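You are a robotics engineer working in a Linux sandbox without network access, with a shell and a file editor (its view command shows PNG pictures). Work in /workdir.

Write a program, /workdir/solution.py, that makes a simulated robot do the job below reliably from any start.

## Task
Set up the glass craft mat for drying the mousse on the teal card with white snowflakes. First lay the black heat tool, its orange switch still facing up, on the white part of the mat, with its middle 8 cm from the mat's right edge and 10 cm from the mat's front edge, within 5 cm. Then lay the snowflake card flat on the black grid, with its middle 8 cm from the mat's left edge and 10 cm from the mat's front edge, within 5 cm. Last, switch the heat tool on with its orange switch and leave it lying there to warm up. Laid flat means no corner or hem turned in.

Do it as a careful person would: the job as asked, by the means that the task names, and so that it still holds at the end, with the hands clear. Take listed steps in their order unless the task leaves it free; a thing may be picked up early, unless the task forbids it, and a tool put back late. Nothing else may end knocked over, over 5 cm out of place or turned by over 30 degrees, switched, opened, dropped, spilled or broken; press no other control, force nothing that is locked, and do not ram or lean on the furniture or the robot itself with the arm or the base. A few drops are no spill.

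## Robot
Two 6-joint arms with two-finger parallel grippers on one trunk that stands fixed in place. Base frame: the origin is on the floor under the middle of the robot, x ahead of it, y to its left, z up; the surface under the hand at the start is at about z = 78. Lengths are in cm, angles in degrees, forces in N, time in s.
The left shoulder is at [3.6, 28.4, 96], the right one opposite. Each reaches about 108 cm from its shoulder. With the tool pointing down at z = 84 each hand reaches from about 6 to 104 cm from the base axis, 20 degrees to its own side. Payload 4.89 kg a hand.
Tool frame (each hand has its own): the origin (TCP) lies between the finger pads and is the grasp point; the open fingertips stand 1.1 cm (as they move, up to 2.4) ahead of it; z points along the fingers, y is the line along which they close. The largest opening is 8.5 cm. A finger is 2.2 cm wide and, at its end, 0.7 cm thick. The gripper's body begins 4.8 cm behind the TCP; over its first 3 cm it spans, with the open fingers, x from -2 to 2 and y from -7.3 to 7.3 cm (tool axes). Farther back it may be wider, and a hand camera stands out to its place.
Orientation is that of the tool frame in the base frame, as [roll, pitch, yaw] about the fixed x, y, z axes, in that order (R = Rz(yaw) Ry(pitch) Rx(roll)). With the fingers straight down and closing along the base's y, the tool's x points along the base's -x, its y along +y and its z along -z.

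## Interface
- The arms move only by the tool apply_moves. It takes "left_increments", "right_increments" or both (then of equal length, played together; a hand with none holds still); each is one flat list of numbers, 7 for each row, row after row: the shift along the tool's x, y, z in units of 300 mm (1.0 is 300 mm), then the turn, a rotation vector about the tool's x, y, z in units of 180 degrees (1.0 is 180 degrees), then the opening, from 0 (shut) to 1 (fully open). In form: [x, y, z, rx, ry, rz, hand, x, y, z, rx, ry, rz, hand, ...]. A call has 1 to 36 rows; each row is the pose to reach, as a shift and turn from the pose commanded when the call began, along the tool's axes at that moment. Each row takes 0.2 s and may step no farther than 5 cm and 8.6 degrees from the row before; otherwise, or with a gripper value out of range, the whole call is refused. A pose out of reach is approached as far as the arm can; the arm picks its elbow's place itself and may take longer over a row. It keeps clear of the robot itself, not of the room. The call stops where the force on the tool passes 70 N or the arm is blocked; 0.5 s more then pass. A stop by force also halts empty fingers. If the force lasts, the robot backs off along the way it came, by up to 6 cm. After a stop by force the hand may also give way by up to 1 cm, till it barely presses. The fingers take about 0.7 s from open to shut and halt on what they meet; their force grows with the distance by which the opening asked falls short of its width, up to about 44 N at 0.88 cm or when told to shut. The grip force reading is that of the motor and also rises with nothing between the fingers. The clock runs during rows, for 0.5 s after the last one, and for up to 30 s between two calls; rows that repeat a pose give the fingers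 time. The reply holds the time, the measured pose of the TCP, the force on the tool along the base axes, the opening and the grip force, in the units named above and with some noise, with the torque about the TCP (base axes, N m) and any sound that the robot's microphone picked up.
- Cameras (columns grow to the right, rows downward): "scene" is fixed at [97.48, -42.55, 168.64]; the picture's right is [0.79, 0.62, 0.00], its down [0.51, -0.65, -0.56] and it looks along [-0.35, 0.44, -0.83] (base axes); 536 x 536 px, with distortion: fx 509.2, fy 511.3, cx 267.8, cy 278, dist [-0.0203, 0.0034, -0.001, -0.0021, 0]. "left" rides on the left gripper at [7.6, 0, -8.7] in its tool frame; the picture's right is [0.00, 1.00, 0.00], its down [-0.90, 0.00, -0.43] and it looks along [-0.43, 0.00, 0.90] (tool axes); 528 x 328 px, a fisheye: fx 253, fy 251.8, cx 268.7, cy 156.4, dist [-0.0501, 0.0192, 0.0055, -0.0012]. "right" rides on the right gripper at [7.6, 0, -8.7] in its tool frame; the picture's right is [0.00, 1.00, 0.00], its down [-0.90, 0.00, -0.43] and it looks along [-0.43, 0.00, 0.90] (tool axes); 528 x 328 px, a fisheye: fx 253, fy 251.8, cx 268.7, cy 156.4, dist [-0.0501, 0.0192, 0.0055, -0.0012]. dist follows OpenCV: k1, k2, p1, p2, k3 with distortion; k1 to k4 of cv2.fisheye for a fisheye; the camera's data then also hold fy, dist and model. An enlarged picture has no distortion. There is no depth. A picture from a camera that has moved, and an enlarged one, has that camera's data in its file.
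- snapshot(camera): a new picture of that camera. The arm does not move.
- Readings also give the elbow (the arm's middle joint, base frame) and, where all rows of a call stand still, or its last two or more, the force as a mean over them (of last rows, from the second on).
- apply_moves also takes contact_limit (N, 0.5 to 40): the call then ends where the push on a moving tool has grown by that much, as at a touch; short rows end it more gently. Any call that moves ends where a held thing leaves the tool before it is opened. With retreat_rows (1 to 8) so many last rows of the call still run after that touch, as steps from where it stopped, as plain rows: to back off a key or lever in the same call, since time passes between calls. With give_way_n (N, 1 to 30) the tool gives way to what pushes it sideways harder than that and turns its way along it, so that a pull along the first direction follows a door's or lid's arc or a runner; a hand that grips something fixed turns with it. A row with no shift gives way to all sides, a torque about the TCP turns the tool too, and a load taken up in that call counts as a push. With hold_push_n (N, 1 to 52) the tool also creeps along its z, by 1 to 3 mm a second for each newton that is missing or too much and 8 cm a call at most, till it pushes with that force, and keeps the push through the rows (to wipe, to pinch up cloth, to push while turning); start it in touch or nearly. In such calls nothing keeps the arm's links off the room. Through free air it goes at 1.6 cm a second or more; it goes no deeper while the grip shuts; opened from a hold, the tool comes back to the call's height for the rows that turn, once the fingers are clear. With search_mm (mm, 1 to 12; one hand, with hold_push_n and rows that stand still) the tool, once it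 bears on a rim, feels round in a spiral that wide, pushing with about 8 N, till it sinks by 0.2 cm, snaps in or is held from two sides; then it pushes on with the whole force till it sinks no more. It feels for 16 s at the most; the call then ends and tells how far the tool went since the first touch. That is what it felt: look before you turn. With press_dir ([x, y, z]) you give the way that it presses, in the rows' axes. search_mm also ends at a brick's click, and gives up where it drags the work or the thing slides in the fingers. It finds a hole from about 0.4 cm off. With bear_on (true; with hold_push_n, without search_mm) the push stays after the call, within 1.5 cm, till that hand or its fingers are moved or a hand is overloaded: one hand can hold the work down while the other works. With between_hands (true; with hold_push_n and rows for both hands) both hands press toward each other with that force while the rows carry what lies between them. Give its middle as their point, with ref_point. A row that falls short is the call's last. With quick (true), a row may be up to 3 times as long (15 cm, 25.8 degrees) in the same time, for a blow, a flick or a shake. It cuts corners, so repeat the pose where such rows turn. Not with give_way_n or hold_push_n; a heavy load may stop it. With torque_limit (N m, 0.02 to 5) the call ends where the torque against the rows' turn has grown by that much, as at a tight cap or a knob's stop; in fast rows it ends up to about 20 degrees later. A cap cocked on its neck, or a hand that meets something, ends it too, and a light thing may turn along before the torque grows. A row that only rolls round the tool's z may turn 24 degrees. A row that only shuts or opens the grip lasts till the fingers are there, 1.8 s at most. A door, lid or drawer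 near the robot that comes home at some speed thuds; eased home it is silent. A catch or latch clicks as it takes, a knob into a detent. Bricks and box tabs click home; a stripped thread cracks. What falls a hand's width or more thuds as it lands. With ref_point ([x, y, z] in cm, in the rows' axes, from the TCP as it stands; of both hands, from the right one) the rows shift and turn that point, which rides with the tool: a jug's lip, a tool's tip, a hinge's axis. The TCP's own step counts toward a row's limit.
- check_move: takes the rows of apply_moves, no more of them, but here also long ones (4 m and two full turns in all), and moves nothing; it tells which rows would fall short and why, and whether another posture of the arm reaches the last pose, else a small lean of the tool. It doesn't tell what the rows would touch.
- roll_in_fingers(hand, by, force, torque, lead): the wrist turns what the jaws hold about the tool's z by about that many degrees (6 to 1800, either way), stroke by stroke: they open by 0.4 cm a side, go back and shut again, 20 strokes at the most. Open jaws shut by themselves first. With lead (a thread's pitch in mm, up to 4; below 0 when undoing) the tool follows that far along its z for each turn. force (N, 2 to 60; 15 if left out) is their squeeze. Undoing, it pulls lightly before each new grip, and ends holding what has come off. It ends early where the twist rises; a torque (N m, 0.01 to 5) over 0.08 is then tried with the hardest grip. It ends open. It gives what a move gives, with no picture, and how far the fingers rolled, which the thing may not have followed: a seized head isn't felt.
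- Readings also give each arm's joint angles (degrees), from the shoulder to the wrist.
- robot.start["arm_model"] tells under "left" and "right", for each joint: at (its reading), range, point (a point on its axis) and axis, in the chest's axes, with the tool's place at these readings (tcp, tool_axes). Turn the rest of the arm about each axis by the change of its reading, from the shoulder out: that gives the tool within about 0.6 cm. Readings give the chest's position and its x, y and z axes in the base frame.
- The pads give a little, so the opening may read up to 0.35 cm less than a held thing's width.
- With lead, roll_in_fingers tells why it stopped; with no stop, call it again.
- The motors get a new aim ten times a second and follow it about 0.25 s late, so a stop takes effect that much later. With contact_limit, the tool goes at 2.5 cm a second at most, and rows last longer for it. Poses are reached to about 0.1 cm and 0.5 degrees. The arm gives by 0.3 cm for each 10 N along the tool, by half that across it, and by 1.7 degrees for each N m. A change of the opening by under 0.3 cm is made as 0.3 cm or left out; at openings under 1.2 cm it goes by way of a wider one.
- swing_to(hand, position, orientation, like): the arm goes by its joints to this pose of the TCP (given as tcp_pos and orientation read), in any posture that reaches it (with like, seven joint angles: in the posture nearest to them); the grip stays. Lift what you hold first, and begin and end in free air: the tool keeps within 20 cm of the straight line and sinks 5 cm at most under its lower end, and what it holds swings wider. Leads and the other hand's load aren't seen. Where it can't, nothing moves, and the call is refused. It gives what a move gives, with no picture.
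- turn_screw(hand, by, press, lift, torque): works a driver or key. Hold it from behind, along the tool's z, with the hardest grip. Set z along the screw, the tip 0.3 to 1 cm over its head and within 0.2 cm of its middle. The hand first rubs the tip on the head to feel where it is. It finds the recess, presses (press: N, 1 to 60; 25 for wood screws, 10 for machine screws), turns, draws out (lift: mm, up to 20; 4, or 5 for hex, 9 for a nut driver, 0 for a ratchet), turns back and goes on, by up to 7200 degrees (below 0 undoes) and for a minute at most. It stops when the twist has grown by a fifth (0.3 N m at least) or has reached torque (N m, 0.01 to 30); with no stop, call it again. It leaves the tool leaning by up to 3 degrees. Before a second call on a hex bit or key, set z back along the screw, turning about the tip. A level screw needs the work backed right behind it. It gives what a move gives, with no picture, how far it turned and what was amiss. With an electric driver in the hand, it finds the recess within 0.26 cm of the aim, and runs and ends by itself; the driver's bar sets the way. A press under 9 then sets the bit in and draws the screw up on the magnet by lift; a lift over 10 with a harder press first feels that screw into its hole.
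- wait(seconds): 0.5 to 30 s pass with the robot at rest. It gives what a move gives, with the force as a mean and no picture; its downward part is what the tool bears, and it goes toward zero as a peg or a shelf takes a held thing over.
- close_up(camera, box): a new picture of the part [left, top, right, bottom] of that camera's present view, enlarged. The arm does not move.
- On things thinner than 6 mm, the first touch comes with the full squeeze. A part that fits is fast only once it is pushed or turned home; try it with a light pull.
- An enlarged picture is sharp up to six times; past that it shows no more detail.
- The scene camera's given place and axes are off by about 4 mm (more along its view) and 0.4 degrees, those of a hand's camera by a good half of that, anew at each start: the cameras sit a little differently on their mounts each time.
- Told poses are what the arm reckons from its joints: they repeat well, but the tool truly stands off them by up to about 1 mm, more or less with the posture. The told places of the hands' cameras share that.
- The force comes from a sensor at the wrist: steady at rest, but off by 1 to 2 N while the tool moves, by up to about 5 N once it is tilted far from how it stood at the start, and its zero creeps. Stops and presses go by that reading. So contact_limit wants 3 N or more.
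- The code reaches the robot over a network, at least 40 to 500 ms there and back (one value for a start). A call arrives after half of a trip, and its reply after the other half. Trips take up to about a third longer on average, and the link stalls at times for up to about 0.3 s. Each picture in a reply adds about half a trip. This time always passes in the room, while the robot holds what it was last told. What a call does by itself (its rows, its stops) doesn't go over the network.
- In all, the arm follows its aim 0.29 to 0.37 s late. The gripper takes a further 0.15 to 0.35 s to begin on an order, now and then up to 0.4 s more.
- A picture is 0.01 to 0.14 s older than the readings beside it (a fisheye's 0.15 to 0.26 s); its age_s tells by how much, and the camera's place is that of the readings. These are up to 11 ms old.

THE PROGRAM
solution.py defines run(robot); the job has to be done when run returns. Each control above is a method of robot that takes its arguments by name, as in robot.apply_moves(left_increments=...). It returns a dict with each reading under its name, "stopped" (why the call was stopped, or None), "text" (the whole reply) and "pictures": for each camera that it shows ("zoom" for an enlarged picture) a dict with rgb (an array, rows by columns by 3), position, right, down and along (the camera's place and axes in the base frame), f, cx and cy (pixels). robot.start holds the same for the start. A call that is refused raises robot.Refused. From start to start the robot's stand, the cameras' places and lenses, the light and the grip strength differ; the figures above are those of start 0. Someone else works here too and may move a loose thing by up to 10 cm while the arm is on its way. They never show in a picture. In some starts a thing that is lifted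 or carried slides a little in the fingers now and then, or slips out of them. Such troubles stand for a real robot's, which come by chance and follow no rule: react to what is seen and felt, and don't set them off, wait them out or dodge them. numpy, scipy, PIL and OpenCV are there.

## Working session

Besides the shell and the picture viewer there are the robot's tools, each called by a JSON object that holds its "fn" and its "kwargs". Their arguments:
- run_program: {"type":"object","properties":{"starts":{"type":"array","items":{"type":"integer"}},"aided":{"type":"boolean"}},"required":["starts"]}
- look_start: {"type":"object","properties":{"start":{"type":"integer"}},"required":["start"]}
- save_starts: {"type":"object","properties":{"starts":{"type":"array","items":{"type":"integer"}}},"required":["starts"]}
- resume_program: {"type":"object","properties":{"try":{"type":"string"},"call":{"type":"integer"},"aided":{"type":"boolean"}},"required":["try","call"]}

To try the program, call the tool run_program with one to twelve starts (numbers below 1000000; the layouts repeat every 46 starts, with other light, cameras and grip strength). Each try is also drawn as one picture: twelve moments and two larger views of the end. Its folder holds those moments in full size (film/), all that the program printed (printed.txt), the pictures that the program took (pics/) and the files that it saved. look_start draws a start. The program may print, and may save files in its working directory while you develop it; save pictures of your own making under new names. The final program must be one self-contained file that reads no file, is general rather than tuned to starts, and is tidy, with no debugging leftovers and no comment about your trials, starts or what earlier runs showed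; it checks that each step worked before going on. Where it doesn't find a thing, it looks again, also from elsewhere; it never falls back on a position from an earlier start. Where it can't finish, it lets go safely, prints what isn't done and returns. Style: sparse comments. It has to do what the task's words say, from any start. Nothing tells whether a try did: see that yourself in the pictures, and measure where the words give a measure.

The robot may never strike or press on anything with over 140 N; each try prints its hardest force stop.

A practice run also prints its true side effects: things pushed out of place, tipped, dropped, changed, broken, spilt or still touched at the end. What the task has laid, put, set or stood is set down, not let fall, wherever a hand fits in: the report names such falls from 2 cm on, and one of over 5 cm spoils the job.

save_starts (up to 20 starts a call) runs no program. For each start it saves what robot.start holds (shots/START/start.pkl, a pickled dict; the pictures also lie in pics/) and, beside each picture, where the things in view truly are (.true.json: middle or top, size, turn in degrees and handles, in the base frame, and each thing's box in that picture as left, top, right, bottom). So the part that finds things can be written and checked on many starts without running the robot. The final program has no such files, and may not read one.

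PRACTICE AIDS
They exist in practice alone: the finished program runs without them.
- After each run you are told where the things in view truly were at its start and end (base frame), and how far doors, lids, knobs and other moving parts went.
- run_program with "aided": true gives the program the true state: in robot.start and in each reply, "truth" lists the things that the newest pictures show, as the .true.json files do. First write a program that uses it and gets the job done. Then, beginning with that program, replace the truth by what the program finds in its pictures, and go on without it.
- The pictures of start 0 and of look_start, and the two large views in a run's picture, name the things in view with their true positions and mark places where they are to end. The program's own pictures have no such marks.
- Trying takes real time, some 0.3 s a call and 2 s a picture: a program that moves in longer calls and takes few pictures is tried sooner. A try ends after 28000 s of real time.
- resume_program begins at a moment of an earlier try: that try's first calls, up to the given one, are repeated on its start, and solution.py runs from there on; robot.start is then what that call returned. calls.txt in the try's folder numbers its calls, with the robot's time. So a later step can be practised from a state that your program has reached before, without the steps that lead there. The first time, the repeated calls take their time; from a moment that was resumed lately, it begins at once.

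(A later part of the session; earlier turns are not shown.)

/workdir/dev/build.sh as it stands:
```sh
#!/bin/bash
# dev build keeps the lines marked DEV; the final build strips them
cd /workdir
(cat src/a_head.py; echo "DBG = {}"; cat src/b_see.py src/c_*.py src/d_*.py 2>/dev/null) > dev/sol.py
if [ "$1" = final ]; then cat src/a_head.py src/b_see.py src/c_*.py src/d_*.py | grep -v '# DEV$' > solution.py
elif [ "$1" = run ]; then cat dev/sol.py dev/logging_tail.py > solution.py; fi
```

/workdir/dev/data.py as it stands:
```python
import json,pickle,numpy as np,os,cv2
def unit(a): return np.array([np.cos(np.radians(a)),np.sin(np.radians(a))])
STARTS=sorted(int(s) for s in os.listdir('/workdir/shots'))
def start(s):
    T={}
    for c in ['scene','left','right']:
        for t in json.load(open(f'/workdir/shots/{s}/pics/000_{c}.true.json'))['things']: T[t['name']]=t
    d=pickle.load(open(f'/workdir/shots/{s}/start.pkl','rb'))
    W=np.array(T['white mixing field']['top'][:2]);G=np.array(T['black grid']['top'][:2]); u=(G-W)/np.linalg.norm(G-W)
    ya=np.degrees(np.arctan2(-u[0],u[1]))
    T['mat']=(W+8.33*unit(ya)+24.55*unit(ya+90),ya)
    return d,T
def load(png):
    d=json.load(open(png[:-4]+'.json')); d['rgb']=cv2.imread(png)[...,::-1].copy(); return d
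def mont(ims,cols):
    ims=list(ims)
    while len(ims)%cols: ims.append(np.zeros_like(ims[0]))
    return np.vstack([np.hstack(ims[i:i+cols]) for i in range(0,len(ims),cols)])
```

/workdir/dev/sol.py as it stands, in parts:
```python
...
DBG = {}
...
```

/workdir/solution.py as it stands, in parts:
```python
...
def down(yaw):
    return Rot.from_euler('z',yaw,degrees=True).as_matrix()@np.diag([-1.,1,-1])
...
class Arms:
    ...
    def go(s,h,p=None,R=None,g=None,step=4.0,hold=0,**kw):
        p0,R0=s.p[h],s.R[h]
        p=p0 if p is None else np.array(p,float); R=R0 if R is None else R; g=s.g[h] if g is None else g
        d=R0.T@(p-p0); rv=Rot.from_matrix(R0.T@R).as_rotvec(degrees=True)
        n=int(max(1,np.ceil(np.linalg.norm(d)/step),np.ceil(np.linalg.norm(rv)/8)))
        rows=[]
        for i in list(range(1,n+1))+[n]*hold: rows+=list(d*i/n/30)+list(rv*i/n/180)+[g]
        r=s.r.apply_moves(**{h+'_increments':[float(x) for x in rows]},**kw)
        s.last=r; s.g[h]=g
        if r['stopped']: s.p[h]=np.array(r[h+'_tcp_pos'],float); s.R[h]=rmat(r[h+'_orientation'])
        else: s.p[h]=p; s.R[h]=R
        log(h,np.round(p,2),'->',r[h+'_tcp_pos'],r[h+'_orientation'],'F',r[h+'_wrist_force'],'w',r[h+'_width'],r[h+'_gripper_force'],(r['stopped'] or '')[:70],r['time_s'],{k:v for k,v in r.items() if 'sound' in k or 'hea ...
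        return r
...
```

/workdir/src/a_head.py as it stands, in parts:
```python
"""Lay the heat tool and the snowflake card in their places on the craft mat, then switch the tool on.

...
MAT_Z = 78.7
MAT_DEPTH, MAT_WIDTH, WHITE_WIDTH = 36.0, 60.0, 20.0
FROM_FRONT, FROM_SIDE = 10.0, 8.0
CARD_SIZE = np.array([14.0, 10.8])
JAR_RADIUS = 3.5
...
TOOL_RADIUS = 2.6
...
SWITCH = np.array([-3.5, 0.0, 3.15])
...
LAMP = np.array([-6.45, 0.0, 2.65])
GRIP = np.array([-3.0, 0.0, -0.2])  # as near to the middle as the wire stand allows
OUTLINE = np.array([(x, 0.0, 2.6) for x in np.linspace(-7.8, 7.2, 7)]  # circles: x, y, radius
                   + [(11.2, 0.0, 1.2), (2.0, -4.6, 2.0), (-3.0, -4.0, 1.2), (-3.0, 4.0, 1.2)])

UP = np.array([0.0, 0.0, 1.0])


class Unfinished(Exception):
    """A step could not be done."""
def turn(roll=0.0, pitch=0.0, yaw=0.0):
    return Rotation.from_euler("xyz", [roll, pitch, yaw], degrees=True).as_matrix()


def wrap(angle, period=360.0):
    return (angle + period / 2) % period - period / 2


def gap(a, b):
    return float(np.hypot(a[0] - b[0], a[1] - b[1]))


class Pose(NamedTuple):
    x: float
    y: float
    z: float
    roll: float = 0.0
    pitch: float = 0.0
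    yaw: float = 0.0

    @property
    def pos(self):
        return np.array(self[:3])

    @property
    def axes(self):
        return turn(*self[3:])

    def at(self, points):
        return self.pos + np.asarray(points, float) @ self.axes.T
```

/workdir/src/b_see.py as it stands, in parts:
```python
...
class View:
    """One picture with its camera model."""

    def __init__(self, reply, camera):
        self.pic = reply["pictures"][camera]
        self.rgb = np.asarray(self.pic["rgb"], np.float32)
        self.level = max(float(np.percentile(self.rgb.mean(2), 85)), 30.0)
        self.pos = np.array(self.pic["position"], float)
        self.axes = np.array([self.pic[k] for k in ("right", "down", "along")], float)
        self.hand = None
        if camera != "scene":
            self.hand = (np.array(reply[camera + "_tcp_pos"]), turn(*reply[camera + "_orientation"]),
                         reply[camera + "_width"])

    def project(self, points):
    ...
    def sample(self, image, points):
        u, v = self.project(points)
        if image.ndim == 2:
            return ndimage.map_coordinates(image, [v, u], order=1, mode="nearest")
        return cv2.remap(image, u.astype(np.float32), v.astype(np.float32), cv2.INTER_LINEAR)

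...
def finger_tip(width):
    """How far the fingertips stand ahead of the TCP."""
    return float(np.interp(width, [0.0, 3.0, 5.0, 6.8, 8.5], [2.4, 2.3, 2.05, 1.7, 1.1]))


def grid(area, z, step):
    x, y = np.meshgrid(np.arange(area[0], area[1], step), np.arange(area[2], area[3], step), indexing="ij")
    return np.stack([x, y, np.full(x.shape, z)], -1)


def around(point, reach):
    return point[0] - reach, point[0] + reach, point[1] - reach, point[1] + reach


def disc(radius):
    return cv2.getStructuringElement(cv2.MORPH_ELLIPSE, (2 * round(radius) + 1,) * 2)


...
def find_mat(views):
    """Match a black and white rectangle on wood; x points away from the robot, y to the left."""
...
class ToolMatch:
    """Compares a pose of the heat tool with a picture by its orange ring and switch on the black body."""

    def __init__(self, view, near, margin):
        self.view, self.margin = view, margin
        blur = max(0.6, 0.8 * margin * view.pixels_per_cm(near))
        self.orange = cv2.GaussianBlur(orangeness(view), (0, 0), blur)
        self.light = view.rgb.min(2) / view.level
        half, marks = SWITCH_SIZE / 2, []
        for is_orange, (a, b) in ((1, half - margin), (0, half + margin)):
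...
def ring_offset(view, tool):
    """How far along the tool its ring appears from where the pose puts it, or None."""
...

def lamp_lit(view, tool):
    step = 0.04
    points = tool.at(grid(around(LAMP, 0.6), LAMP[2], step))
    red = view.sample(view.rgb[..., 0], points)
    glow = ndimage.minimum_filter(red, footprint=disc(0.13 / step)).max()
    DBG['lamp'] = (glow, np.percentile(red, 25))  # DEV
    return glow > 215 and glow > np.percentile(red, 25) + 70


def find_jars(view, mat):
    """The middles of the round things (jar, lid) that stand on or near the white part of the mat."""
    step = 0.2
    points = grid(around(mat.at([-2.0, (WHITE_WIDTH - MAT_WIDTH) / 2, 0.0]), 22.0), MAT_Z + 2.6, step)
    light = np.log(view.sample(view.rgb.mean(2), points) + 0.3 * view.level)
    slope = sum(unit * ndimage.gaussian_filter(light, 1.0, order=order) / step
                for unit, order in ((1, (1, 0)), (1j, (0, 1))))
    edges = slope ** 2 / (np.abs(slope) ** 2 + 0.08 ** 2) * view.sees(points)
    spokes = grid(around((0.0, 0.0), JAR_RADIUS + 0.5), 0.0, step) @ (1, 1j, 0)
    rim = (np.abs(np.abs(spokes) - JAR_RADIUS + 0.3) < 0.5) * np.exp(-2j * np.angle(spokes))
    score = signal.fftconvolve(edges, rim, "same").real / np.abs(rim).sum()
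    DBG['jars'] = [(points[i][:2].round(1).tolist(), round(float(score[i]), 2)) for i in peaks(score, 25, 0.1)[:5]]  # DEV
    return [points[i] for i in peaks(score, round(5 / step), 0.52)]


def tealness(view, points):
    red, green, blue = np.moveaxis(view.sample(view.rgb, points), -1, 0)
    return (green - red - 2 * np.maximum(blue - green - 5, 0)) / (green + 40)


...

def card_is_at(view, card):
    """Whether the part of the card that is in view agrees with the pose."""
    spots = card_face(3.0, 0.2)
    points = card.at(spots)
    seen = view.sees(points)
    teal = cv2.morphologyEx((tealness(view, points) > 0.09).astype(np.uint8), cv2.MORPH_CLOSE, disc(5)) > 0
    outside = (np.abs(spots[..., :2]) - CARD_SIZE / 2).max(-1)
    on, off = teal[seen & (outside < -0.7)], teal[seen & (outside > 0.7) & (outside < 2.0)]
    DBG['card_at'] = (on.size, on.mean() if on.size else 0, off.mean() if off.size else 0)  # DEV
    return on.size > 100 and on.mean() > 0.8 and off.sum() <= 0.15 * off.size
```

View /workdir/dev/a.png

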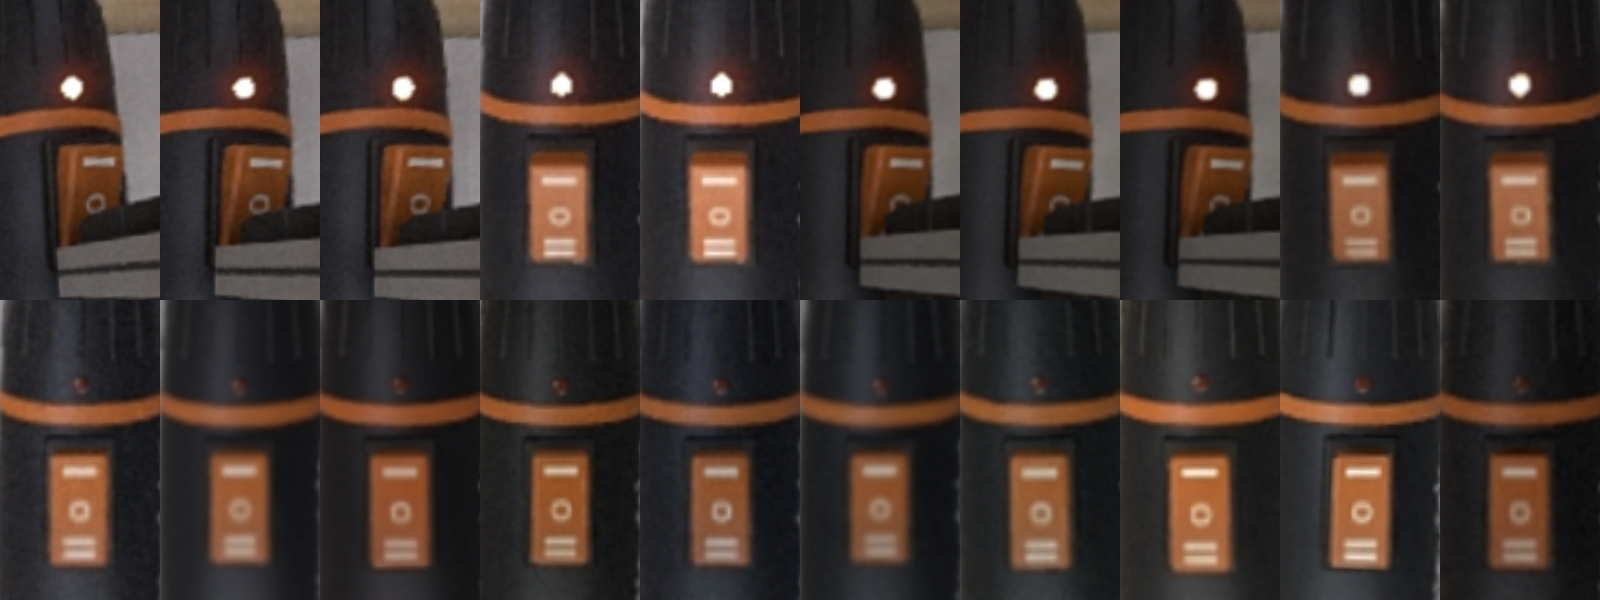

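```bash
cd /workdir && python - <<'EOF'
s=open('src/b_see.py').read()
a=s.index("def lamp_lit"); b=s.index("def find_jars")
s=s[:a]+'''def lamp_lit(view, tool):
    step = 0.04
    green = view.sample(view.rgb[..., 1], tool.at(grid(around(LAMP, 0.6), LAMP[2], step)))
    glow = ndimage.minimum_filter(green, footprint=disc(0.1 / step)).max()
    DBG['lamp'] = (glow, np.percentile(green, 25))  # DEV
    return glow > max(175, np.percentile(green, 25) + 70)


'''+s[b:]
s=s.replace('''def card_is_at''','''def bare_spot(view, card, yaw):
    """The point near the card's middle about which both fingertips meet the least mousse."""
    spots = grid(around((0.0, 0.0), 2.5), 0.0, 0.25).reshape(-1, 3)
    pad = grid(around((0.0, 0.0), 0.5), 0.0, 0.2).reshape(-1, 3)
    tip = turn(yaw=yaw - card.yaw) @ (0.0, (OPEN + FINGER_THICKNESS) / 2, 0.0)
    touched = spots[:, None] + np.r_[pad + tip, pad - tip]
    inside = (np.abs(touched[..., :2]) < CARD_SIZE / 2 - 0.8).all((1, 2))
    merit = tealness(view, card.at(touched)).mean(1) - 0.01 * np.linalg.norm(spots, axis=1) + inside
    return card.at(spots[merit.argmax()])


def card_is_at''')
s=s.rstrip()+"\n\n\n"
open('src/b_see.py','w').write(s)

s=open('src/a_head.py').read()
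s=s.replace('GRIP = np.array([-3.0, 0.0, -0.2])','GRIP = np.array([-3.0, 0.0, -0.1])')
s=s.replace('''UP = np.array([0.0, 0.0, 1.0])
''','''WIDEST, OPEN, SQUEEZE = 8.5, 6.8, 4.2  # finger openings
FINGER_WIDTH, FINGER_THICKNESS = 2.2, 0.7
LEFT_ARM_BASE = (6.0, 42.0)
CLEAR_Z = MAT_Z + 12.0
LIFT = 2.8
UP = np.array([0.0, 0.0, 1.0])
''')
s=s.replace('''    @property
    def pos(self):''','''    @classmethod
    def of(cls, pos, axes):
        return cls(*pos, *Rotation.from_matrix(axes).as_euler("xyz", degrees=True))

    @property
    def pos(self):''')
s=s.rstrip()+'''

    def shifted(self, offset):
        """Moved along its own axes."""
        return Pose(*self.at(offset), *self[3:])

    def moved(self, offset):
        """Moved along the base axes."""
        return Pose(*(self.pos + offset), *self[3:])

    def toward(self, other, share):
        change = np.subtract(other, self)
        return Pose(*(self + share * np.r_[change[:3], wrap(change[3:])]))

    def riding(self, old, new):
        """Where this pose is when a thing that it is fixed to goes from old to new."""
        change = new.axes @ old.axes.T
        return Pose.of(new.pos + change @ (self.pos - old.pos), change @ self.axes)


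'''
open('src/a_head.py','w').write(s)
EOF
cat > src/c_hand.py <<'EOF'
# ---------------------------------------------------------------- moving

class Hand:
    """One arm. Its pose has x away from the hand's camera and z toward the wrist: no turn is fingers down."""

    TO_TOOL_FRAME = np.diag([-1.0, 1.0, -1.0])

    def __init__(self, robot, side):
        self.robot, self.side = robot, side
        self.outward = 1.0 if side == "left" else -1.0
        self.read(robot.start)
        self.opening = min(self.width, WIDEST)

    def read(self, reply):
        self.axes = turn(*reply[self.side + "_orientation"])
        self.pose = Pose.of(reply[self.side + "_tcp_pos"], self.axes @ self.TO_TOOL_FRAME)
        self.force = np.array(reply[self.side + "_wrist_force"])
        self.width = reply[self.side + "_width"]
        return reply

    def play(self, rows, **options):
        flat = [float(value) for row in rows for value in (*row, self.opening / WIDEST)]
        return not self.read(self.robot.apply_moves(**{self.side + "_increments": flat}, **options))["stopped"]

    def move(self, target, step=4.0, **options):
        """Go straight to the target, step cm a row, and settle. False if the move was stopped."""
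        shift = (target.pos - self.pose.pos) @ self.axes
        spin = Rotation.from_matrix(self.axes.T @ target.axes @ self.TO_TOOL_FRAME).as_rotvec(degrees=True)
        n = int(np.clip(np.ceil(max(np.linalg.norm(shift), np.linalg.norm(spin) / 2) / step), 1, 34))
        shares = np.minimum(np.arange(1, n + 3) / n, 1.0)
        return self.play(np.outer(shares, np.r_[shift / 30, spin / 180]), **options)

    def drag(self, target, push):
        """Move while pushing straight down."""
        return self.move(target, 1.0, hold_push_n=float(push), press_dir=(-UP @ self.axes).tolist())

    def fingers(self, opening):
        if opening != self.opening:
            self.opening = opening
            self.play(np.zeros((3, 6)))

    def rise(self):
        if self.pose.z < CLEAR_Z - 0.5:
            self.move(self.pose._replace(z=CLEAR_Z), 2.0)

    def travel(self, target):
        self.rise()
        if not self.is_at(target, 0.3) and not self.move(target):
            raise Unfinished(f"the {self.side} arm is blocked")

    def is_at(self, target, within):
        turned = np.abs(wrap(np.subtract(target[3:], self.pose[3:]))).max()
        return max(np.linalg.norm(target.pos - self.pose.pos), turned / 5) < within

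    def look(self, camera=None):
        camera = camera or self.side
        return View(self.read(self.robot.snapshot(camera=camera)), camera)


def overlooking(point, height, lean, yaw):
    """A hand pose whose camera has the point in plain view."""
    return Pose(*point, 0.0, -lean, yaw).shifted((2.5, 0.0, height))


EOF
cat > src/d_job.py <<'EOF'
# ---------------------------------------------------------------- the job

class Job:
    def __init__(self, robot):
        self.robot = robot
        self.left, self.right = Hand(robot, "left"), Hand(robot, "right")
        self.mat, self.jars = None, []

    def survey(self):
        hands = (self.left, self.right)
        views = [View(self.robot.start, hand.side) for hand in hands]
        self.mat = find_mat(views)
        for x, y in ((70.0, 25.0), (60.0, 35.0), (75.0, 15.0)):
            if self.mat is not None:
                break
            for hand in hands:
                hand.travel(overlooking((x, hand.outward * y, MAT_Z), 34.0, 15.0, 0.0))
            self.mat = find_mat([hand.look() for hand in hands] + [self.left.look("scene")])
        if self.mat is None:
            raise Unfinished("the mat is not to be seen")
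        for hand in hands:
            self.park(hand)
        views = [hand.look() for hand in hands]
        self.mat = find_mat(views) or self.mat
        self.jars = find_jars(views[1], self.mat)

    def place(self, side):
        """The place that the task names near the mat's left (1) or right (-1) edge."""
        return self.mat.shifted((FROM_FRONT - MAT_DEPTH / 2, side * (MAT_WIDTH / 2 - FROM_SIDE), 0.0))

    def park(self, hand):
        hand.travel(overlooking(self.place(hand.outward).at((-3.0, 0.0, 0.0)), 30.0, 10.0, self.mat.yaw))

    def lookouts(self, hand):
        yield hand.look()
        for x, y, yaw in ((-6, 8, 0), (-6, 22, 0), (-14, 0, -30), (0, 15, 30), (-20, 15, 0)):
            point = self.mat.at((x, hand.outward * y, 0.0))
            hand.travel(overlooking(point, 22.0, 15.0, self.mat.yaw + hand.outward * yaw))
            yield hand.look()
        self.park(hand)
        yield hand.look("scene")

    def close_in(self, hand, find, hover, name):
        """Find a thing and follow it until the hand hovers over it as last seen."""
        for view in self.lookouts(hand):
            for _ in range(5):
                pose = find(view, around(self.mat, 40.0))
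                if pose is None:
                    break
                if hand.is_at(hover(pose), 1.0):
                    return pose, view
                hand.travel(hover(pose))
                view = hand.look()
        raise Unfinished(f"the {name} is not to be seen or is out of reach")

    # ------------------------------------------------------------ heat tool

    def lay_tool(self):
        """Returns the tool's pose in its place and the view that shows it, with the right hand above it."""
        def hover(pose):
            return Pose(*pose.at(GRIP)[:2], CLEAR_Z, yaw=pose.yaw)

        for tries_left in range(8, -1, -1):
            self.right.fingers(OPEN)
            tool, view = self.close_in(self.right, find_tool, hover, "heat tool")
            if (gap(tool, self.place(-1)) < 3.0 and abs(tool.roll) < 12
                    and abs(wrap(tool.yaw - self.mat.yaw)) < 30):
                return tool, view
            if tries_left:
                self.shift_tool(tool if abs(tool.roll) > 5 else tool._replace(roll=0.0))
        raise Unfinished("the heat tool does not come to lie in its place")

    def clearance(self, poses):
        spots = np.array([pose.at(OUTLINE * (1, 1, 0)) for pose in poses])
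        return min((np.min(np.linalg.norm((spots - jar)[..., :2], axis=-1) - OUTLINE[:, 2]) - JAR_RADIUS
                    for jar in self.jars), default=np.inf)

    def tool_route(self, tool):
        """Poses at which the carried tool is checked, clear of the jars; the last one is over its goal."""
        place = self.place(-1)._replace(z=tool.z + LIFT, roll=tool.roll - np.clip(tool.roll, -24, 24))
        goals = [place.moved(self.mat.axes @ (dx, dy, 0.0))._replace(yaw=place.yaw + slant)
                 for dx, dy, slant in itertools.product((0, -1, -2), (0, -1, 1, 2), range(-20, 21, 5))]
        goal = min(goals, key=lambda g: gap(g, place) + 0.03 * abs(g.yaw - place.yaw + 8)
                   - 2 * min(self.clearance([g]), 2.0))
        start = tool.moved(LIFT * UP)
        vias = [goal.moved(self.mat.axes @ (-back, 0.0, 0.0)) for back in np.arange(0.0, 7.1, 1.0)]
        via = max(vias, key=lambda v: min(self.clearance([start.toward(v, t / 10) for t in range(1, 11)]), 1.0))
        legs = int(gap(start, via) // 6) + 1
        return [start.toward(via, i / legs) for i in range(legs + 1)] + [goal] * (gap(via, goal) > 0.1)

    def shift_tool(self, tool):
        """Pick the tool up and carry it toward its place; put it down early if it slips."""
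        hand = self.right
        tilt = np.clip(tool.roll, -12, 12)
        grip = tool._replace(roll=tilt).shifted(GRIP).moved(0.055 * abs(tilt) * UP)
        hand.move(grip.shifted((0.0, 0.0, 6.5)), 2.0)
        hand.move(grip, 0.5, contact_limit=6.0)
        offset = ring_offset(hand.look(), tool)
        if hand.is_at(grip, 0.4) and offset is not None and abs(offset) < 0.8:
            hand.fingers(SQUEEZE)
            try:
                if abs(hand.width - 2 * TOOL_RADIUS) < 0.5:
                    self.carry(tool)
            finally:
                hand.fingers(OPEN)
        hand.move(hand.pose.shifted((0.0, 0.0, 4.0)), 1.0)
        hand.rise()

    def carry(self, tool):
        hand = self.right
        seated = ring_offset(hand.look(), tool)
        grip, width = hand.pose, hand.width
        for pose in self.tool_route(tool):
            if not hand.move(grip.riding(tool, pose), 1.2) and hand.width < width - 0.15:
                return
            offset = ring_offset(hand.look(), tool.riding(grip, hand.pose))
            if (offset is None or seated is None or abs(offset - seated) > 0.4 or hand.width < width - 0.15
                    or not hand.is_at(grip.riding(tool, pose), 0.6)):
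                break
        for _ in range(2):
            if hand.pose.z > grip.z + 1.0:
                hand.move(hand.pose._replace(z=grip.z), 0.4, contact_limit=7.0)

    # ------------------------------------------------------------ card

    def card_hand(self, card):
        """Lean and yaw of the left hand: leaning adds reach and leaves only the fingertips' edges touching."""
        way = np.subtract(card[:2], LEFT_ARM_BASE)
        spin = wrap(self.mat.yaw - card.yaw, 180)
        return (np.interp(np.hypot(*way), (88, 100), (12, 30)),
                np.degrees(np.arctan2(way[1], way[0])) - np.clip(spin / 2, -25, 25))

    def lay_card(self):
        hand = self.left

        def hover(pose):
            return overlooking(pose.pos, 15.0, *self.card_hand(pose))

        for push in (4.0, 5.0, 7.0, 9.0, 9.0, None):
            hand.fingers(OPEN)
            card, view = self.close_in(hand, find_card, hover, "snowflake card")
            if gap(card, self.place(1)) < 1.5 and abs(wrap(card.yaw - self.mat.yaw, 180)) < 12:
                return self.park(hand)
            if push:
                self.slide_card(card, view, push)
                hand.rise()
                hand.travel(hover(self.place(1)))
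        raise Unfinished("the snowflake card does not come to lie in its place")

    def slide_card(self, card, view, push):
        """The card is too thin to pinch, so two fingertips draw it over the mat."""
        hand = self.left
        lean, yaw = self.card_hand(card)
        touch = Pose(*bare_spot(view, card, yaw), 0.0, -lean, yaw)
        touch = touch.shifted((FINGER_WIDTH / 2, 0.0, finger_tip(OPEN)))
        hand.move(touch.moved(2.0 * UP), 3.0)
        push += hand.force[2]
        if not (hand.is_at(touch.moved(2.0 * UP), 0.5) and card_is_at(hand.look(), card)):
            return
        if hand.move(touch.moved(-1.0 * UP), 0.25, contact_limit=3.0) or hand.pose.z > touch.z + 0.9:
            return
        goal = self.place(1)._replace(yaw=card.yaw + wrap(self.mat.yaw - card.yaw, 180))
        straight = card.toward(goal._replace(yaw=card.yaw), 4.0 / max(gap(card, goal), 8.0))
        for old, new in ((card, straight), (straight, goal)):
            if not hand.drag(hand.pose.riding(old, new), max(push, 1.0)) or not card_is_at(hand.look(), new):
                return

    # ------------------------------------------------------------ switch

    def switch_on(self):
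        for ahead in (0.7, 0.4, 0.9, 0.6, None):
            tool, view = self.lay_tool()
            if lamp_lit(view, tool):
                return
            if not card_is_at(self.left.look(), self.card):
                self.lay_card()
            elif ahead:
                self.press_switch(tool, ahead)
        raise Unfinished("the heat tool's lamp does not light")

    def press_switch(self, tool, ahead):
        """Press the rocker's front end, from so far ahead of its pivot on, a little harder each time."""
        hand = self.right
        touch = tool.shifted(SWITCH + (ahead + FINGER_WIDTH / 2, 0.0, finger_tip(0.0)))
        hand.fingers(0.0)
        hand.move(touch.shifted((0.0, 0.0, 1.2)), 2.0)
        rest = hand.force
        offset = ring_offset(hand.look(), tool)
        if offset is not None and abs(offset) < 0.8:
            hand.move(touch.shifted((0.0, 0.0, -1.0)), 0.2, contact_limit=3.0)
            for _ in range(12):
                if lamp_lit(hand.look(), tool) or np.linalg.norm(hand.force - rest) > 45:
                    break
                hand.move(hand.pose.shifted((0.0, 0.0, -0.25)))
        hand.move(touch.shifted((0.0, 0.0, 2.0)), 1.0)
        hand.rise()

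    def withdraw(self):
        for hand in (self.right, self.left):
            hand.rise()
            if self.mat is not None:
                self.park(hand)


def run(robot):
    job = Job(robot)
    steps = [("find the mat", job.survey), ("lay the heat tool on the white part", job.lay_tool),
             ("lay the snowflake card on the grid", job.lay_card), ("switch the heat tool on", job.switch_on)]
    try:
        while steps:
            steps[0][1]()
            steps.pop(0)
    except (Unfinished, robot.Refused) as problem:
        print(f"Not done: {'; '.join(name for name, _ in steps)} ({problem}).")
    try:
        job.withdraw()
    except (Unfinished, robot.Refused) as problem:
        print(f"Not done: take the hands clear ({problem}).")
EOF
python - <<'EOF'
s=open('/workdir/src/d_job.py').read()
s=s.replace('''                return self.park(hand)
''','''                self.card = card
                return self.park(hand)
''').replace("self.mat, self.jars = None, []","self.mat, self.card, self.jars = None, None, []")
s=s.replace('''        for hand in (self.right, self.left):
            hand.rise()''','''        for hand in (self.right, self.left):
            hand.rise()''')
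s=s.replace('''        hand = self.left

        def hover(pose):
            return overlooking(pose.pos, 15.0, *self.card_hand(pose))
''','''        def hover(pose):
            return overlooking(pose.pos, 15.0, *self.card_hand(pose))

        hand = self.left
        self.park(self.right)''').replace("self.park(self.right)\n        for push","self.park(self.right)\n        for push")
open('/workdir/src/d_job.py','w').write(s)
EOF
cat > dev/logging_tail.py <<'EOF'


# ======== development logging only ========
def _log(*a):
    open('log.txt', 'a').write(' '.join(str(x) for x in a) + '\n')


def _r(x, n=2):
    if x is None or isinstance(x, (bool, np.bool_, str)): return x
    if isinstance(x, (list, tuple, np.ndarray)): return [_r(e, n) for e in x]
    return round(float(x), n)


_TRUTH = {}
def _wrap_fn(name, key):
    f = globals()[name]
    def g(*a, **k):
        DBG.pop(key, None)
        out = f(*a, **k)
        t = {'find_tool': 'heat tool', 'ring_offset': 'heat tool', 'find_card': 'teal snowflake card', 'card_is_at': 'teal snowflake card'}.get(name)
        _log('   #', name, _r(out), _r(DBG.get(key)), _TRUTH.get(t, ''))
        return out
    globals()[name] = g
for _n, _k in [('find_mat', 'mat'), ('find_tool', 'tool'), ('ring_offset', '-'), ('lamp_lit', 'lamp'), ('find_jars', 'jars'),
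               ('find_card', 'card'), ('card_is_at', 'card_at'), ('bare_spot', '-')]:
    _wrap_fn(_n, _k)


class _Spy:
    def __init__(s, robot):
        s.r = robot; s.start = robot.start; s.Refused = robot.Refused; s.n = 0
    def apply_moves(s, **k):
        r = s.r.apply_moves(**k); s.n += 1
        h = 'left' if 'left_increments' in k else 'right'
        rows = k.pop(h + '_increments'); k.pop('press_dir', None)
        _log(s.n, h[0].upper(), len(rows) // 7, r[h + '_tcp_pos'], r[h + '_orientation'], 'F', r[h + '_wrist_force'], 'w', r[h + '_width'], r[h + '_gripper_force'], k or '',
             ('STOP ' + r['stopped'][:80]) if r['stopped'] else '', r.get('heard') or '', 't', r['time_s'])
        return r
    def snapshot(s, camera):
        r = s.r.snapshot(camera=camera); s.n += 1
        _TRUTH.clear()
        for t in r.get('truth', []):
            _TRUTH[t['name']] = {k: v for k, v in t.items() if k in ('centre', 'yaw', 'tilt')}
        _log(s.n, 'snap', camera)
        return r


_run = run
def run(robot):
    _run(_Spy(robot))
EOF
dev/build.sh run && python -c "
import sys; sys.path.insert(0,'.')
import solution" && sed -n '/def lay_card/,/def slide_card/p' src/d_job.py
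```

```text
    def lay_card(self):
        def hover(pose):
            return overlooking(pose.pos, 15.0, *self.card_hand(pose))

        hand = self.left
        self.park(self.right)
        for push in (4.0, 5.0, 7.0, 9.0, 9.0, None):
            hand.fingers(OPEN)
            card, view = self.close_in(hand, find_card, hover, "snowflake card")
            if gap(card, self.place(1)) < 1.5 and abs(wrap(card.yaw - self.mat.yaw, 180)) < 12:
                self.card = card
                return self.park(hand)
            if push:
                self.slide_card(card, view, push)
                hand.rise()
                hand.travel(hover(self.place(1)))
        raise Unfinished("the snowflake card does not come to lie in its place")

    def slide_card(self, card, view, push):
```

{"fn": "run_program", "kwargs": {"starts": [0,1], "aided": true}}

```text
start 0: the program crashed; ended at 6 s after 3 calls; force stops 0; side effects: none; picture: runs/011_start0/film.png
truly, at the start (base frame, cm): heat tool middle [74.4, -8.6, 81.3], turned 45.0 degrees; white mixing field top [75.2, -26.3, 78.7], turned -90.0 degrees; teal snowflake card middle [81.6, 3.7, 78.7], its own corners [[72.9, 5.4, 78.7], [82.1, -5.1, 78.8], [90.2, 1.9, 78.7], [81.0, 12.5, 78.7]], 100% lying open; black grid top [75.5, 20.7, 78.7], turned -90.0 degrees; heat tool switch middle [71.9, -11.1, 84.1], turned to -0.0 degrees (shut 0.0, open 14.0); craft spatula middle [50.9, -10.6, 78.6], turned 0.0 degrees; plain teal card middle [70.2, 37.7, 78.0], its own corners [[64.4, 44.4, 78.0], [65.2, 30.4, 78.0], [76.0, 31.1, 78.0], [75.1, 45.0, 78.0]], 100% lying open
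truly, at the end (base frame, cm): heat tool middle [74.4, -8.6, 81.3], turned 45.0 degrees; white mixing field top [75.2, -26.3, 78.7], turned -90.0 degrees; teal snowflake card middle [81.6, 3.7, 78.7], its own corners [[72.9, 5.4, 78.7], [82.1, -5.1, 78.8], [90.2, 1.9, 78.7], [81.0, 12.5, 78.7]], 100% lying open; black grid top [75.5, 20.7, 78.7], turned -90.0 degrees; heat tool switch middle [71.9, -11.1, 84.1], turned to -0.0 degrees (shut 0.0, open 14.0); wire stand middle [78.5, -11.0, 81.3], turned to 0.0 degrees (shut 0.0, open 65.0); right tape strip middle [78.5, -14.1, 78.9], turned -90.0 degrees; pearl mousse jar middle [88.3, -18.4, 80.2], turned -15.0 degrees; plain teal card middle [70.2, 37.7, 78.0], its own corners [[64.4, 44.4, 78.0], [65.2, 30.4, 78.0], [76.0, 31.1, 78.0], [75.1, 45.0, 78.0]], 100% lying open; heat tool cord middle [75.6, -41.7, 78.8]; snowflake stencil middle [78.0, -6.5, 78.7], turned -84.0 degrees; left tape strip middle [74.7, -0.5, 78.9], turned -90.0 degrees; white card middle [83.7, 38.1, 78.0], its own corners [[79.0, 45.6, 78.0], [77.6, 31.6, 78.0], [88.4, 30.6, 78.0], [89.7, 44.6, 78.0]], 100% lying open; far tape strip middle [86.7, -4.4, 78.9], turned -90.0 degrees; craft spatula middle [50.9, -10.6, 78.6], turned 0.0 degrees; pearl jar lid middle [96.1, -27.2, 79.4], turned -90.0 degrees
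truly, parts that move: heat tool switch turns from 0 (shut) to 14 (open) degrees: -0 at the start, -0 to -0 on the way, -0 at the end; wire stand turns from 0 (shut) to 65 (open) degrees: 0 at the start, 0 to 0 on the way, 0 at the end
Traceback (most recent call last):
  File "solution.py", line 724, in run
    _run(_Spy(robot))
    ~~~~^^^^^^^^^^^^^
  File "solution.py", line 667, in run
    steps[0][1]()
    ~~~~~~~~~~~^^
  File "solution.py", line 478, in survey
    views = [hand.look() for hand in hands]
             ~~~~~~~~~^^
  File "solution.py", line 448, in look
    return View(self.read(self.robot.snapshot(camera=camera)), camera)
                ~~~~~~~~~^^^^^^^^^^^^^^^^^^^^^^^^^^^^^^^^^^^^
  File "solution.py", line 406, in read
    self.axes = turn(*reply[self.side + "_orientation"])
                      ~~~~~^^^^^^^^^^^^^^^^^^^^^^^^^^^^
KeyError: 'left_orientation'

start 1: the program crashed; ended at 5 s after 3 calls; force stops 0; side effects: none; picture: runs/011_start1/film.png
truly, at the start (base frame, cm): heat tool middle [70.1, -8.4, 81.3], turned 49.0 degrees; white mixing field top [72.1, -26.1, 78.7], turned -86.0 degrees; teal snowflake card middle [76.3, 4.3, 78.7], its own corners [[67.5, 5.5, 78.7], [77.5, -4.4, 78.8], [85.1, 3.2, 78.7], [75.1, 13.1, 78.7]], 100% lying open; black grid top [69.1, 20.9, 78.7], turned -86.0 degrees; heat tool switch middle [67.8, -11.1, 84.1], turned to -0.0 degrees (shut 0.0, open 14.0); craft spatula middle [46.8, -12.1, 78.6], turned 4.0 degrees; left tape strip middle [69.7, -0.3, 78.9], turned -86.0 degrees; wire stand middle [74.3, -10.5, 81.3], turned to 0.0 degrees (shut 0.0, open 65.0); plain teal card middle [62.5, 37.5, 78.0], its own corners [[56.2, 43.7, 78.0], [58.1, 29.8, 78.0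], [68.8, 31.2, 78.0], [66.9, 45.1, 78.0]], 100% lying open; right tape strip middle [74.5, -13.6, 78.9], turned -86.0 degrees
truly, at the end (base frame, cm): heat tool middle [70.1, -8.4, 81.3], turned 49.0 degrees; white mixing field top [72.1, -26.1, 78.7], turned -86.0 degrees; teal snowflake card middle [76.3, 4.3, 78.7], its own corners [[67.5, 5.5, 78.7], [77.5, -4.4, 78.8], [85.1, 3.2, 78.7], [75.1, 13.1, 78.7]], 100% lying open; black grid top [69.1, 20.9, 78.7], turned -86.0 degrees; heat tool switch middle [67.8, -11.1, 84.1], turned to -0.0 degrees (shut 0.0, open 14.0); wire stand middle [74.3, -10.5, 81.3], turned to 0.0 degrees (shut 0.0, open 65.0); right tape strip middle [74.5, -13.6, 78.9], turned -86.0 degrees; pearl mousse jar middle [84.7, -17.2, 80.2], turned -11.0 degrees; plain teal card middle [62.5, 37.5, 78.0], its own corners [[56.2, 43.7, 78.0], [58.1, 29.8, 78.0], [68.8, 31.2, 78.0], [66.9, 45.1, 78.0]], 100% lying open; heat tool cord middle [73.6, -41.4, 78.8]; snowflake stencil middle [73.5, -6.1, 78.7], turned -80.0 degrees; left tape strip middle [69.7, -0.3, 78.9], turned -86.0 degrees; white card middle [75.9, 38.8, 78.0], its own corners [[70.7, 46.0, 78.0], [70.4, 32.0, 78.0], [81.2, 31.7, 78.0], [81.5, 45.7, 78.0]], 100% lying open; far tape strip middle [82.0, -3.4, 78.9], turned -86.0 degrees; pearl jar lid middle [93.1, -25.4, 79.4], turned -86.0 degrees; craft spatula middle [46.8, -12.1, 78.6], turned 4.0 degrees
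truly, parts that move: heat tool switch turns from 0 (shut) to 14 (open) degrees: -0 at the start, -0 to -0 on the way, -0 at the end; wire stand turns from 0 (shut) to 65 (open) degrees: 0 at the start, 0 to 0 on the way, 0 at the end
Traceback (most recent call last):
  File "solution.py", line 724, in run
    _run(_Spy(robot))
    ~~~~^^^^^^^^^^^^^
  File "solution.py", line 667, in run
    steps[0][1]()
    ~~~~~~~~~~~^^
  File "solution.py", line 478, in survey
    views = [hand.look() for hand in hands]
             ~~~~~~~~~^^
  File "solution.py", line 448, in look
    return View(self.read(self.robot.snapshot(camera=camera)), camera)
                ~~~~~~~~~^^^^^^^^^^^^^^^^^^^^^^^^^^^^^^^^^^^^
  File "solution.py", line 406, in read
    self.axes = turn(*reply[self.side + "_orientation"])
                      ~~~~~^^^^^^^^^^^^^^^^^^^^^^^^^^^^
KeyError: 'left_orientation'
```

```bash
cd /workdir && python - <<'EOF'
s=open('src/b_see.py').read()
s=s.replace('''    def __init__(self, reply, camera):
        self.pic = reply["pictures"][camera]
''','''    def __init__(self, picture, hand=None):
        self.pic = picture
''').replace('''        self.hand = None
        if camera != "scene":
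            self.hand = (np.array(reply[camera + "_tcp_pos"]), turn(*reply[camera + "_orientation"]),
                         reply[camera + "_width"])
''','''        self.hand = hand and (hand.pose.pos, hand.axes, hand.width)
''')
open('src/b_see.py','w').write(s)
s=open('src/c_hand.py').read()
s=s.replace('''    def look(self, camera=None):
        camera = camera or self.side
        return View(self.read(self.robot.snapshot(camera=camera)), camera)
''','''    def look(self):
        return View(self.robot.snapshot(camera=self.side)["pictures"][self.side], self)
''')
open('src/c_hand.py','w').write(s)
s=open('src/d_job.py').read()
s=s.replace('View(self.robot.start, hand.side)','View(self.robot.start["pictures"][hand.side], hand)')
s=s.replace('self.left.look("scene")','self.scene()').replace('hand.look("scene")','self.scene()')
s=s.replace('''    def survey(self):''','''    def scene(self):
        return View(self.robot.snapshot(camera="scene")["pictures"]["scene"])

    def survey(self):''')
open('src/d_job.py','w').write(s)
EOF
cat > dev/runview.py <<'EOF'
import sys,time,glob,json,types; sys.path.insert(0,'dev')
from sol import *
from data import *
def sview(d,cam):
    if cam=='scene': return View(d['pictures'][cam])
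    return View(d['pictures'][cam],Hand(types.SimpleNamespace(start=d),cam))
def rview(png,width=6.8):
    pic=load(png); cam=png.split('_')[-1][:-4]
    if cam in('scene','zoom'): return View(pic)
    A=np.array([pic['right'],pic['down'],pic['along']]).T
    B=np.array([[0,1,0],[-.9026,0,-.4305],[-.4305,0,.9026]]).T
    R=Rotation.from_matrix(A@B.T); tcp=np.array(pic['position'])-R.apply([7.6,0,-8.7])
    return sview({'pictures':{cam:pic},cam+'_tcp_pos':tcp,cam+'_orientation':R.as_euler('xyz',degrees=True),cam+'_width':width,cam+'_wrist_force':[0,0,0]},cam)
EOF
dev/build.sh run
```

```text
(no output)
```

{"fn": "run_program", "kwargs": {"starts": [0], "aided": true}}

```text
start 0: the program ran to its end; ended at 104 s after 68 calls; force stops 1, the hardest at 70 N; side effects: none; picture: runs/012_start0/film.png
truly, at the start (base frame, cm): heat tool middle [74.4, -8.6, 81.3], turned 45.0 degrees; white mixing field top [75.2, -26.3, 78.7], turned -90.0 degrees; teal snowflake card middle [81.6, 3.7, 78.7], its own corners [[72.9, 5.4, 78.7], [82.1, -5.1, 78.8], [90.2, 1.9, 78.7], [81.0, 12.5, 78.7]], 100% lying open; black grid top [75.5, 20.7, 78.7], turned -90.0 degrees; heat tool switch middle [71.9, -11.1, 84.1], turned to -0.0 degrees (shut 0.0, open 14.0); craft spatula middle [50.9, -10.6, 78.6], turned 0.0 degrees; plain teal card middle [70.2, 37.7, 78.0], its own corners [[64.4, 44.4, 78.0], [65.2, 30.4, 78.0], [76.0, 31.1, 78.0], [75.1, 45.0, 78.0]], 100% lying open
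truly, at the end (base frame, cm): heat tool middle [75.0, -23.9, 81.3], turned -11.0 degrees; white mixing field top [75.2, -26.3, 78.7], turned -90.0 degrees; teal snowflake card middle [75.3, 20.1, 78.7], its own corners [[68.2, 14.9, 78.7], [82.2, 14.6, 78.7], [82.4, 25.4, 78.7], [68.4, 25.7, 78.7]], 100% lying open; black grid top [75.5, 20.7, 78.7], turned -90.0 degrees; heat tool switch middle [71.6, -23.3, 84.1], turned to 14.0 degrees (shut 0.0, open 14.0); wire stand middle [75.3, -28.6, 81.1], turned to 0.0 degrees (shut 0.0, open 65.0); right tape strip middle [78.5, -14.1, 78.9], turned -90.0 degrees; heat tool cord middle [70.8, -40.1, 78.8]; pearl mousse jar middle [88.3, -18.4, 80.2], turned -15.0 degrees; plain teal card middle [70.2, 37.7, 78.0], its own corners [[64.4, 44.4, 78.0], [65.2, 30.4, 78.0], [76.0, 31.1, 78.0], [75.1, 45.0, 78.0]], 100% lying open; snowflake stencil middle [78.0, -6.5, 78.7], turned -84.0 degrees; left tape strip middle [74.7, -0.5, 78.9], turned -90.0 degrees; white card middle [83.7, 38.1, 78.0], its own corners [[79.0, 45.6, 78.0], [77.6, 31.6, 78.0], [88.4, 30.6, 78.0], [89.7, 44.6, 78.0]], 100% lying open; far tape strip middle [86.7, -4.4, 78.9], turned -90.0 degrees; craft spatula middle [50.9, -10.6, 78.6], turned 0.0 degrees; pearl jar lid middle [96.1, -27.2, 79.4], turned -90.0 degrees
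truly, parts that move: heat tool switch turns from 0 (shut) to 14 (open) degrees: -0 at the start, -0 to 14 on the way, 14 at the end; wire stand turns from 0 (shut) to 65 (open) degrees: 0 at the start, 0 to 0 on the way, 0 at the end
```

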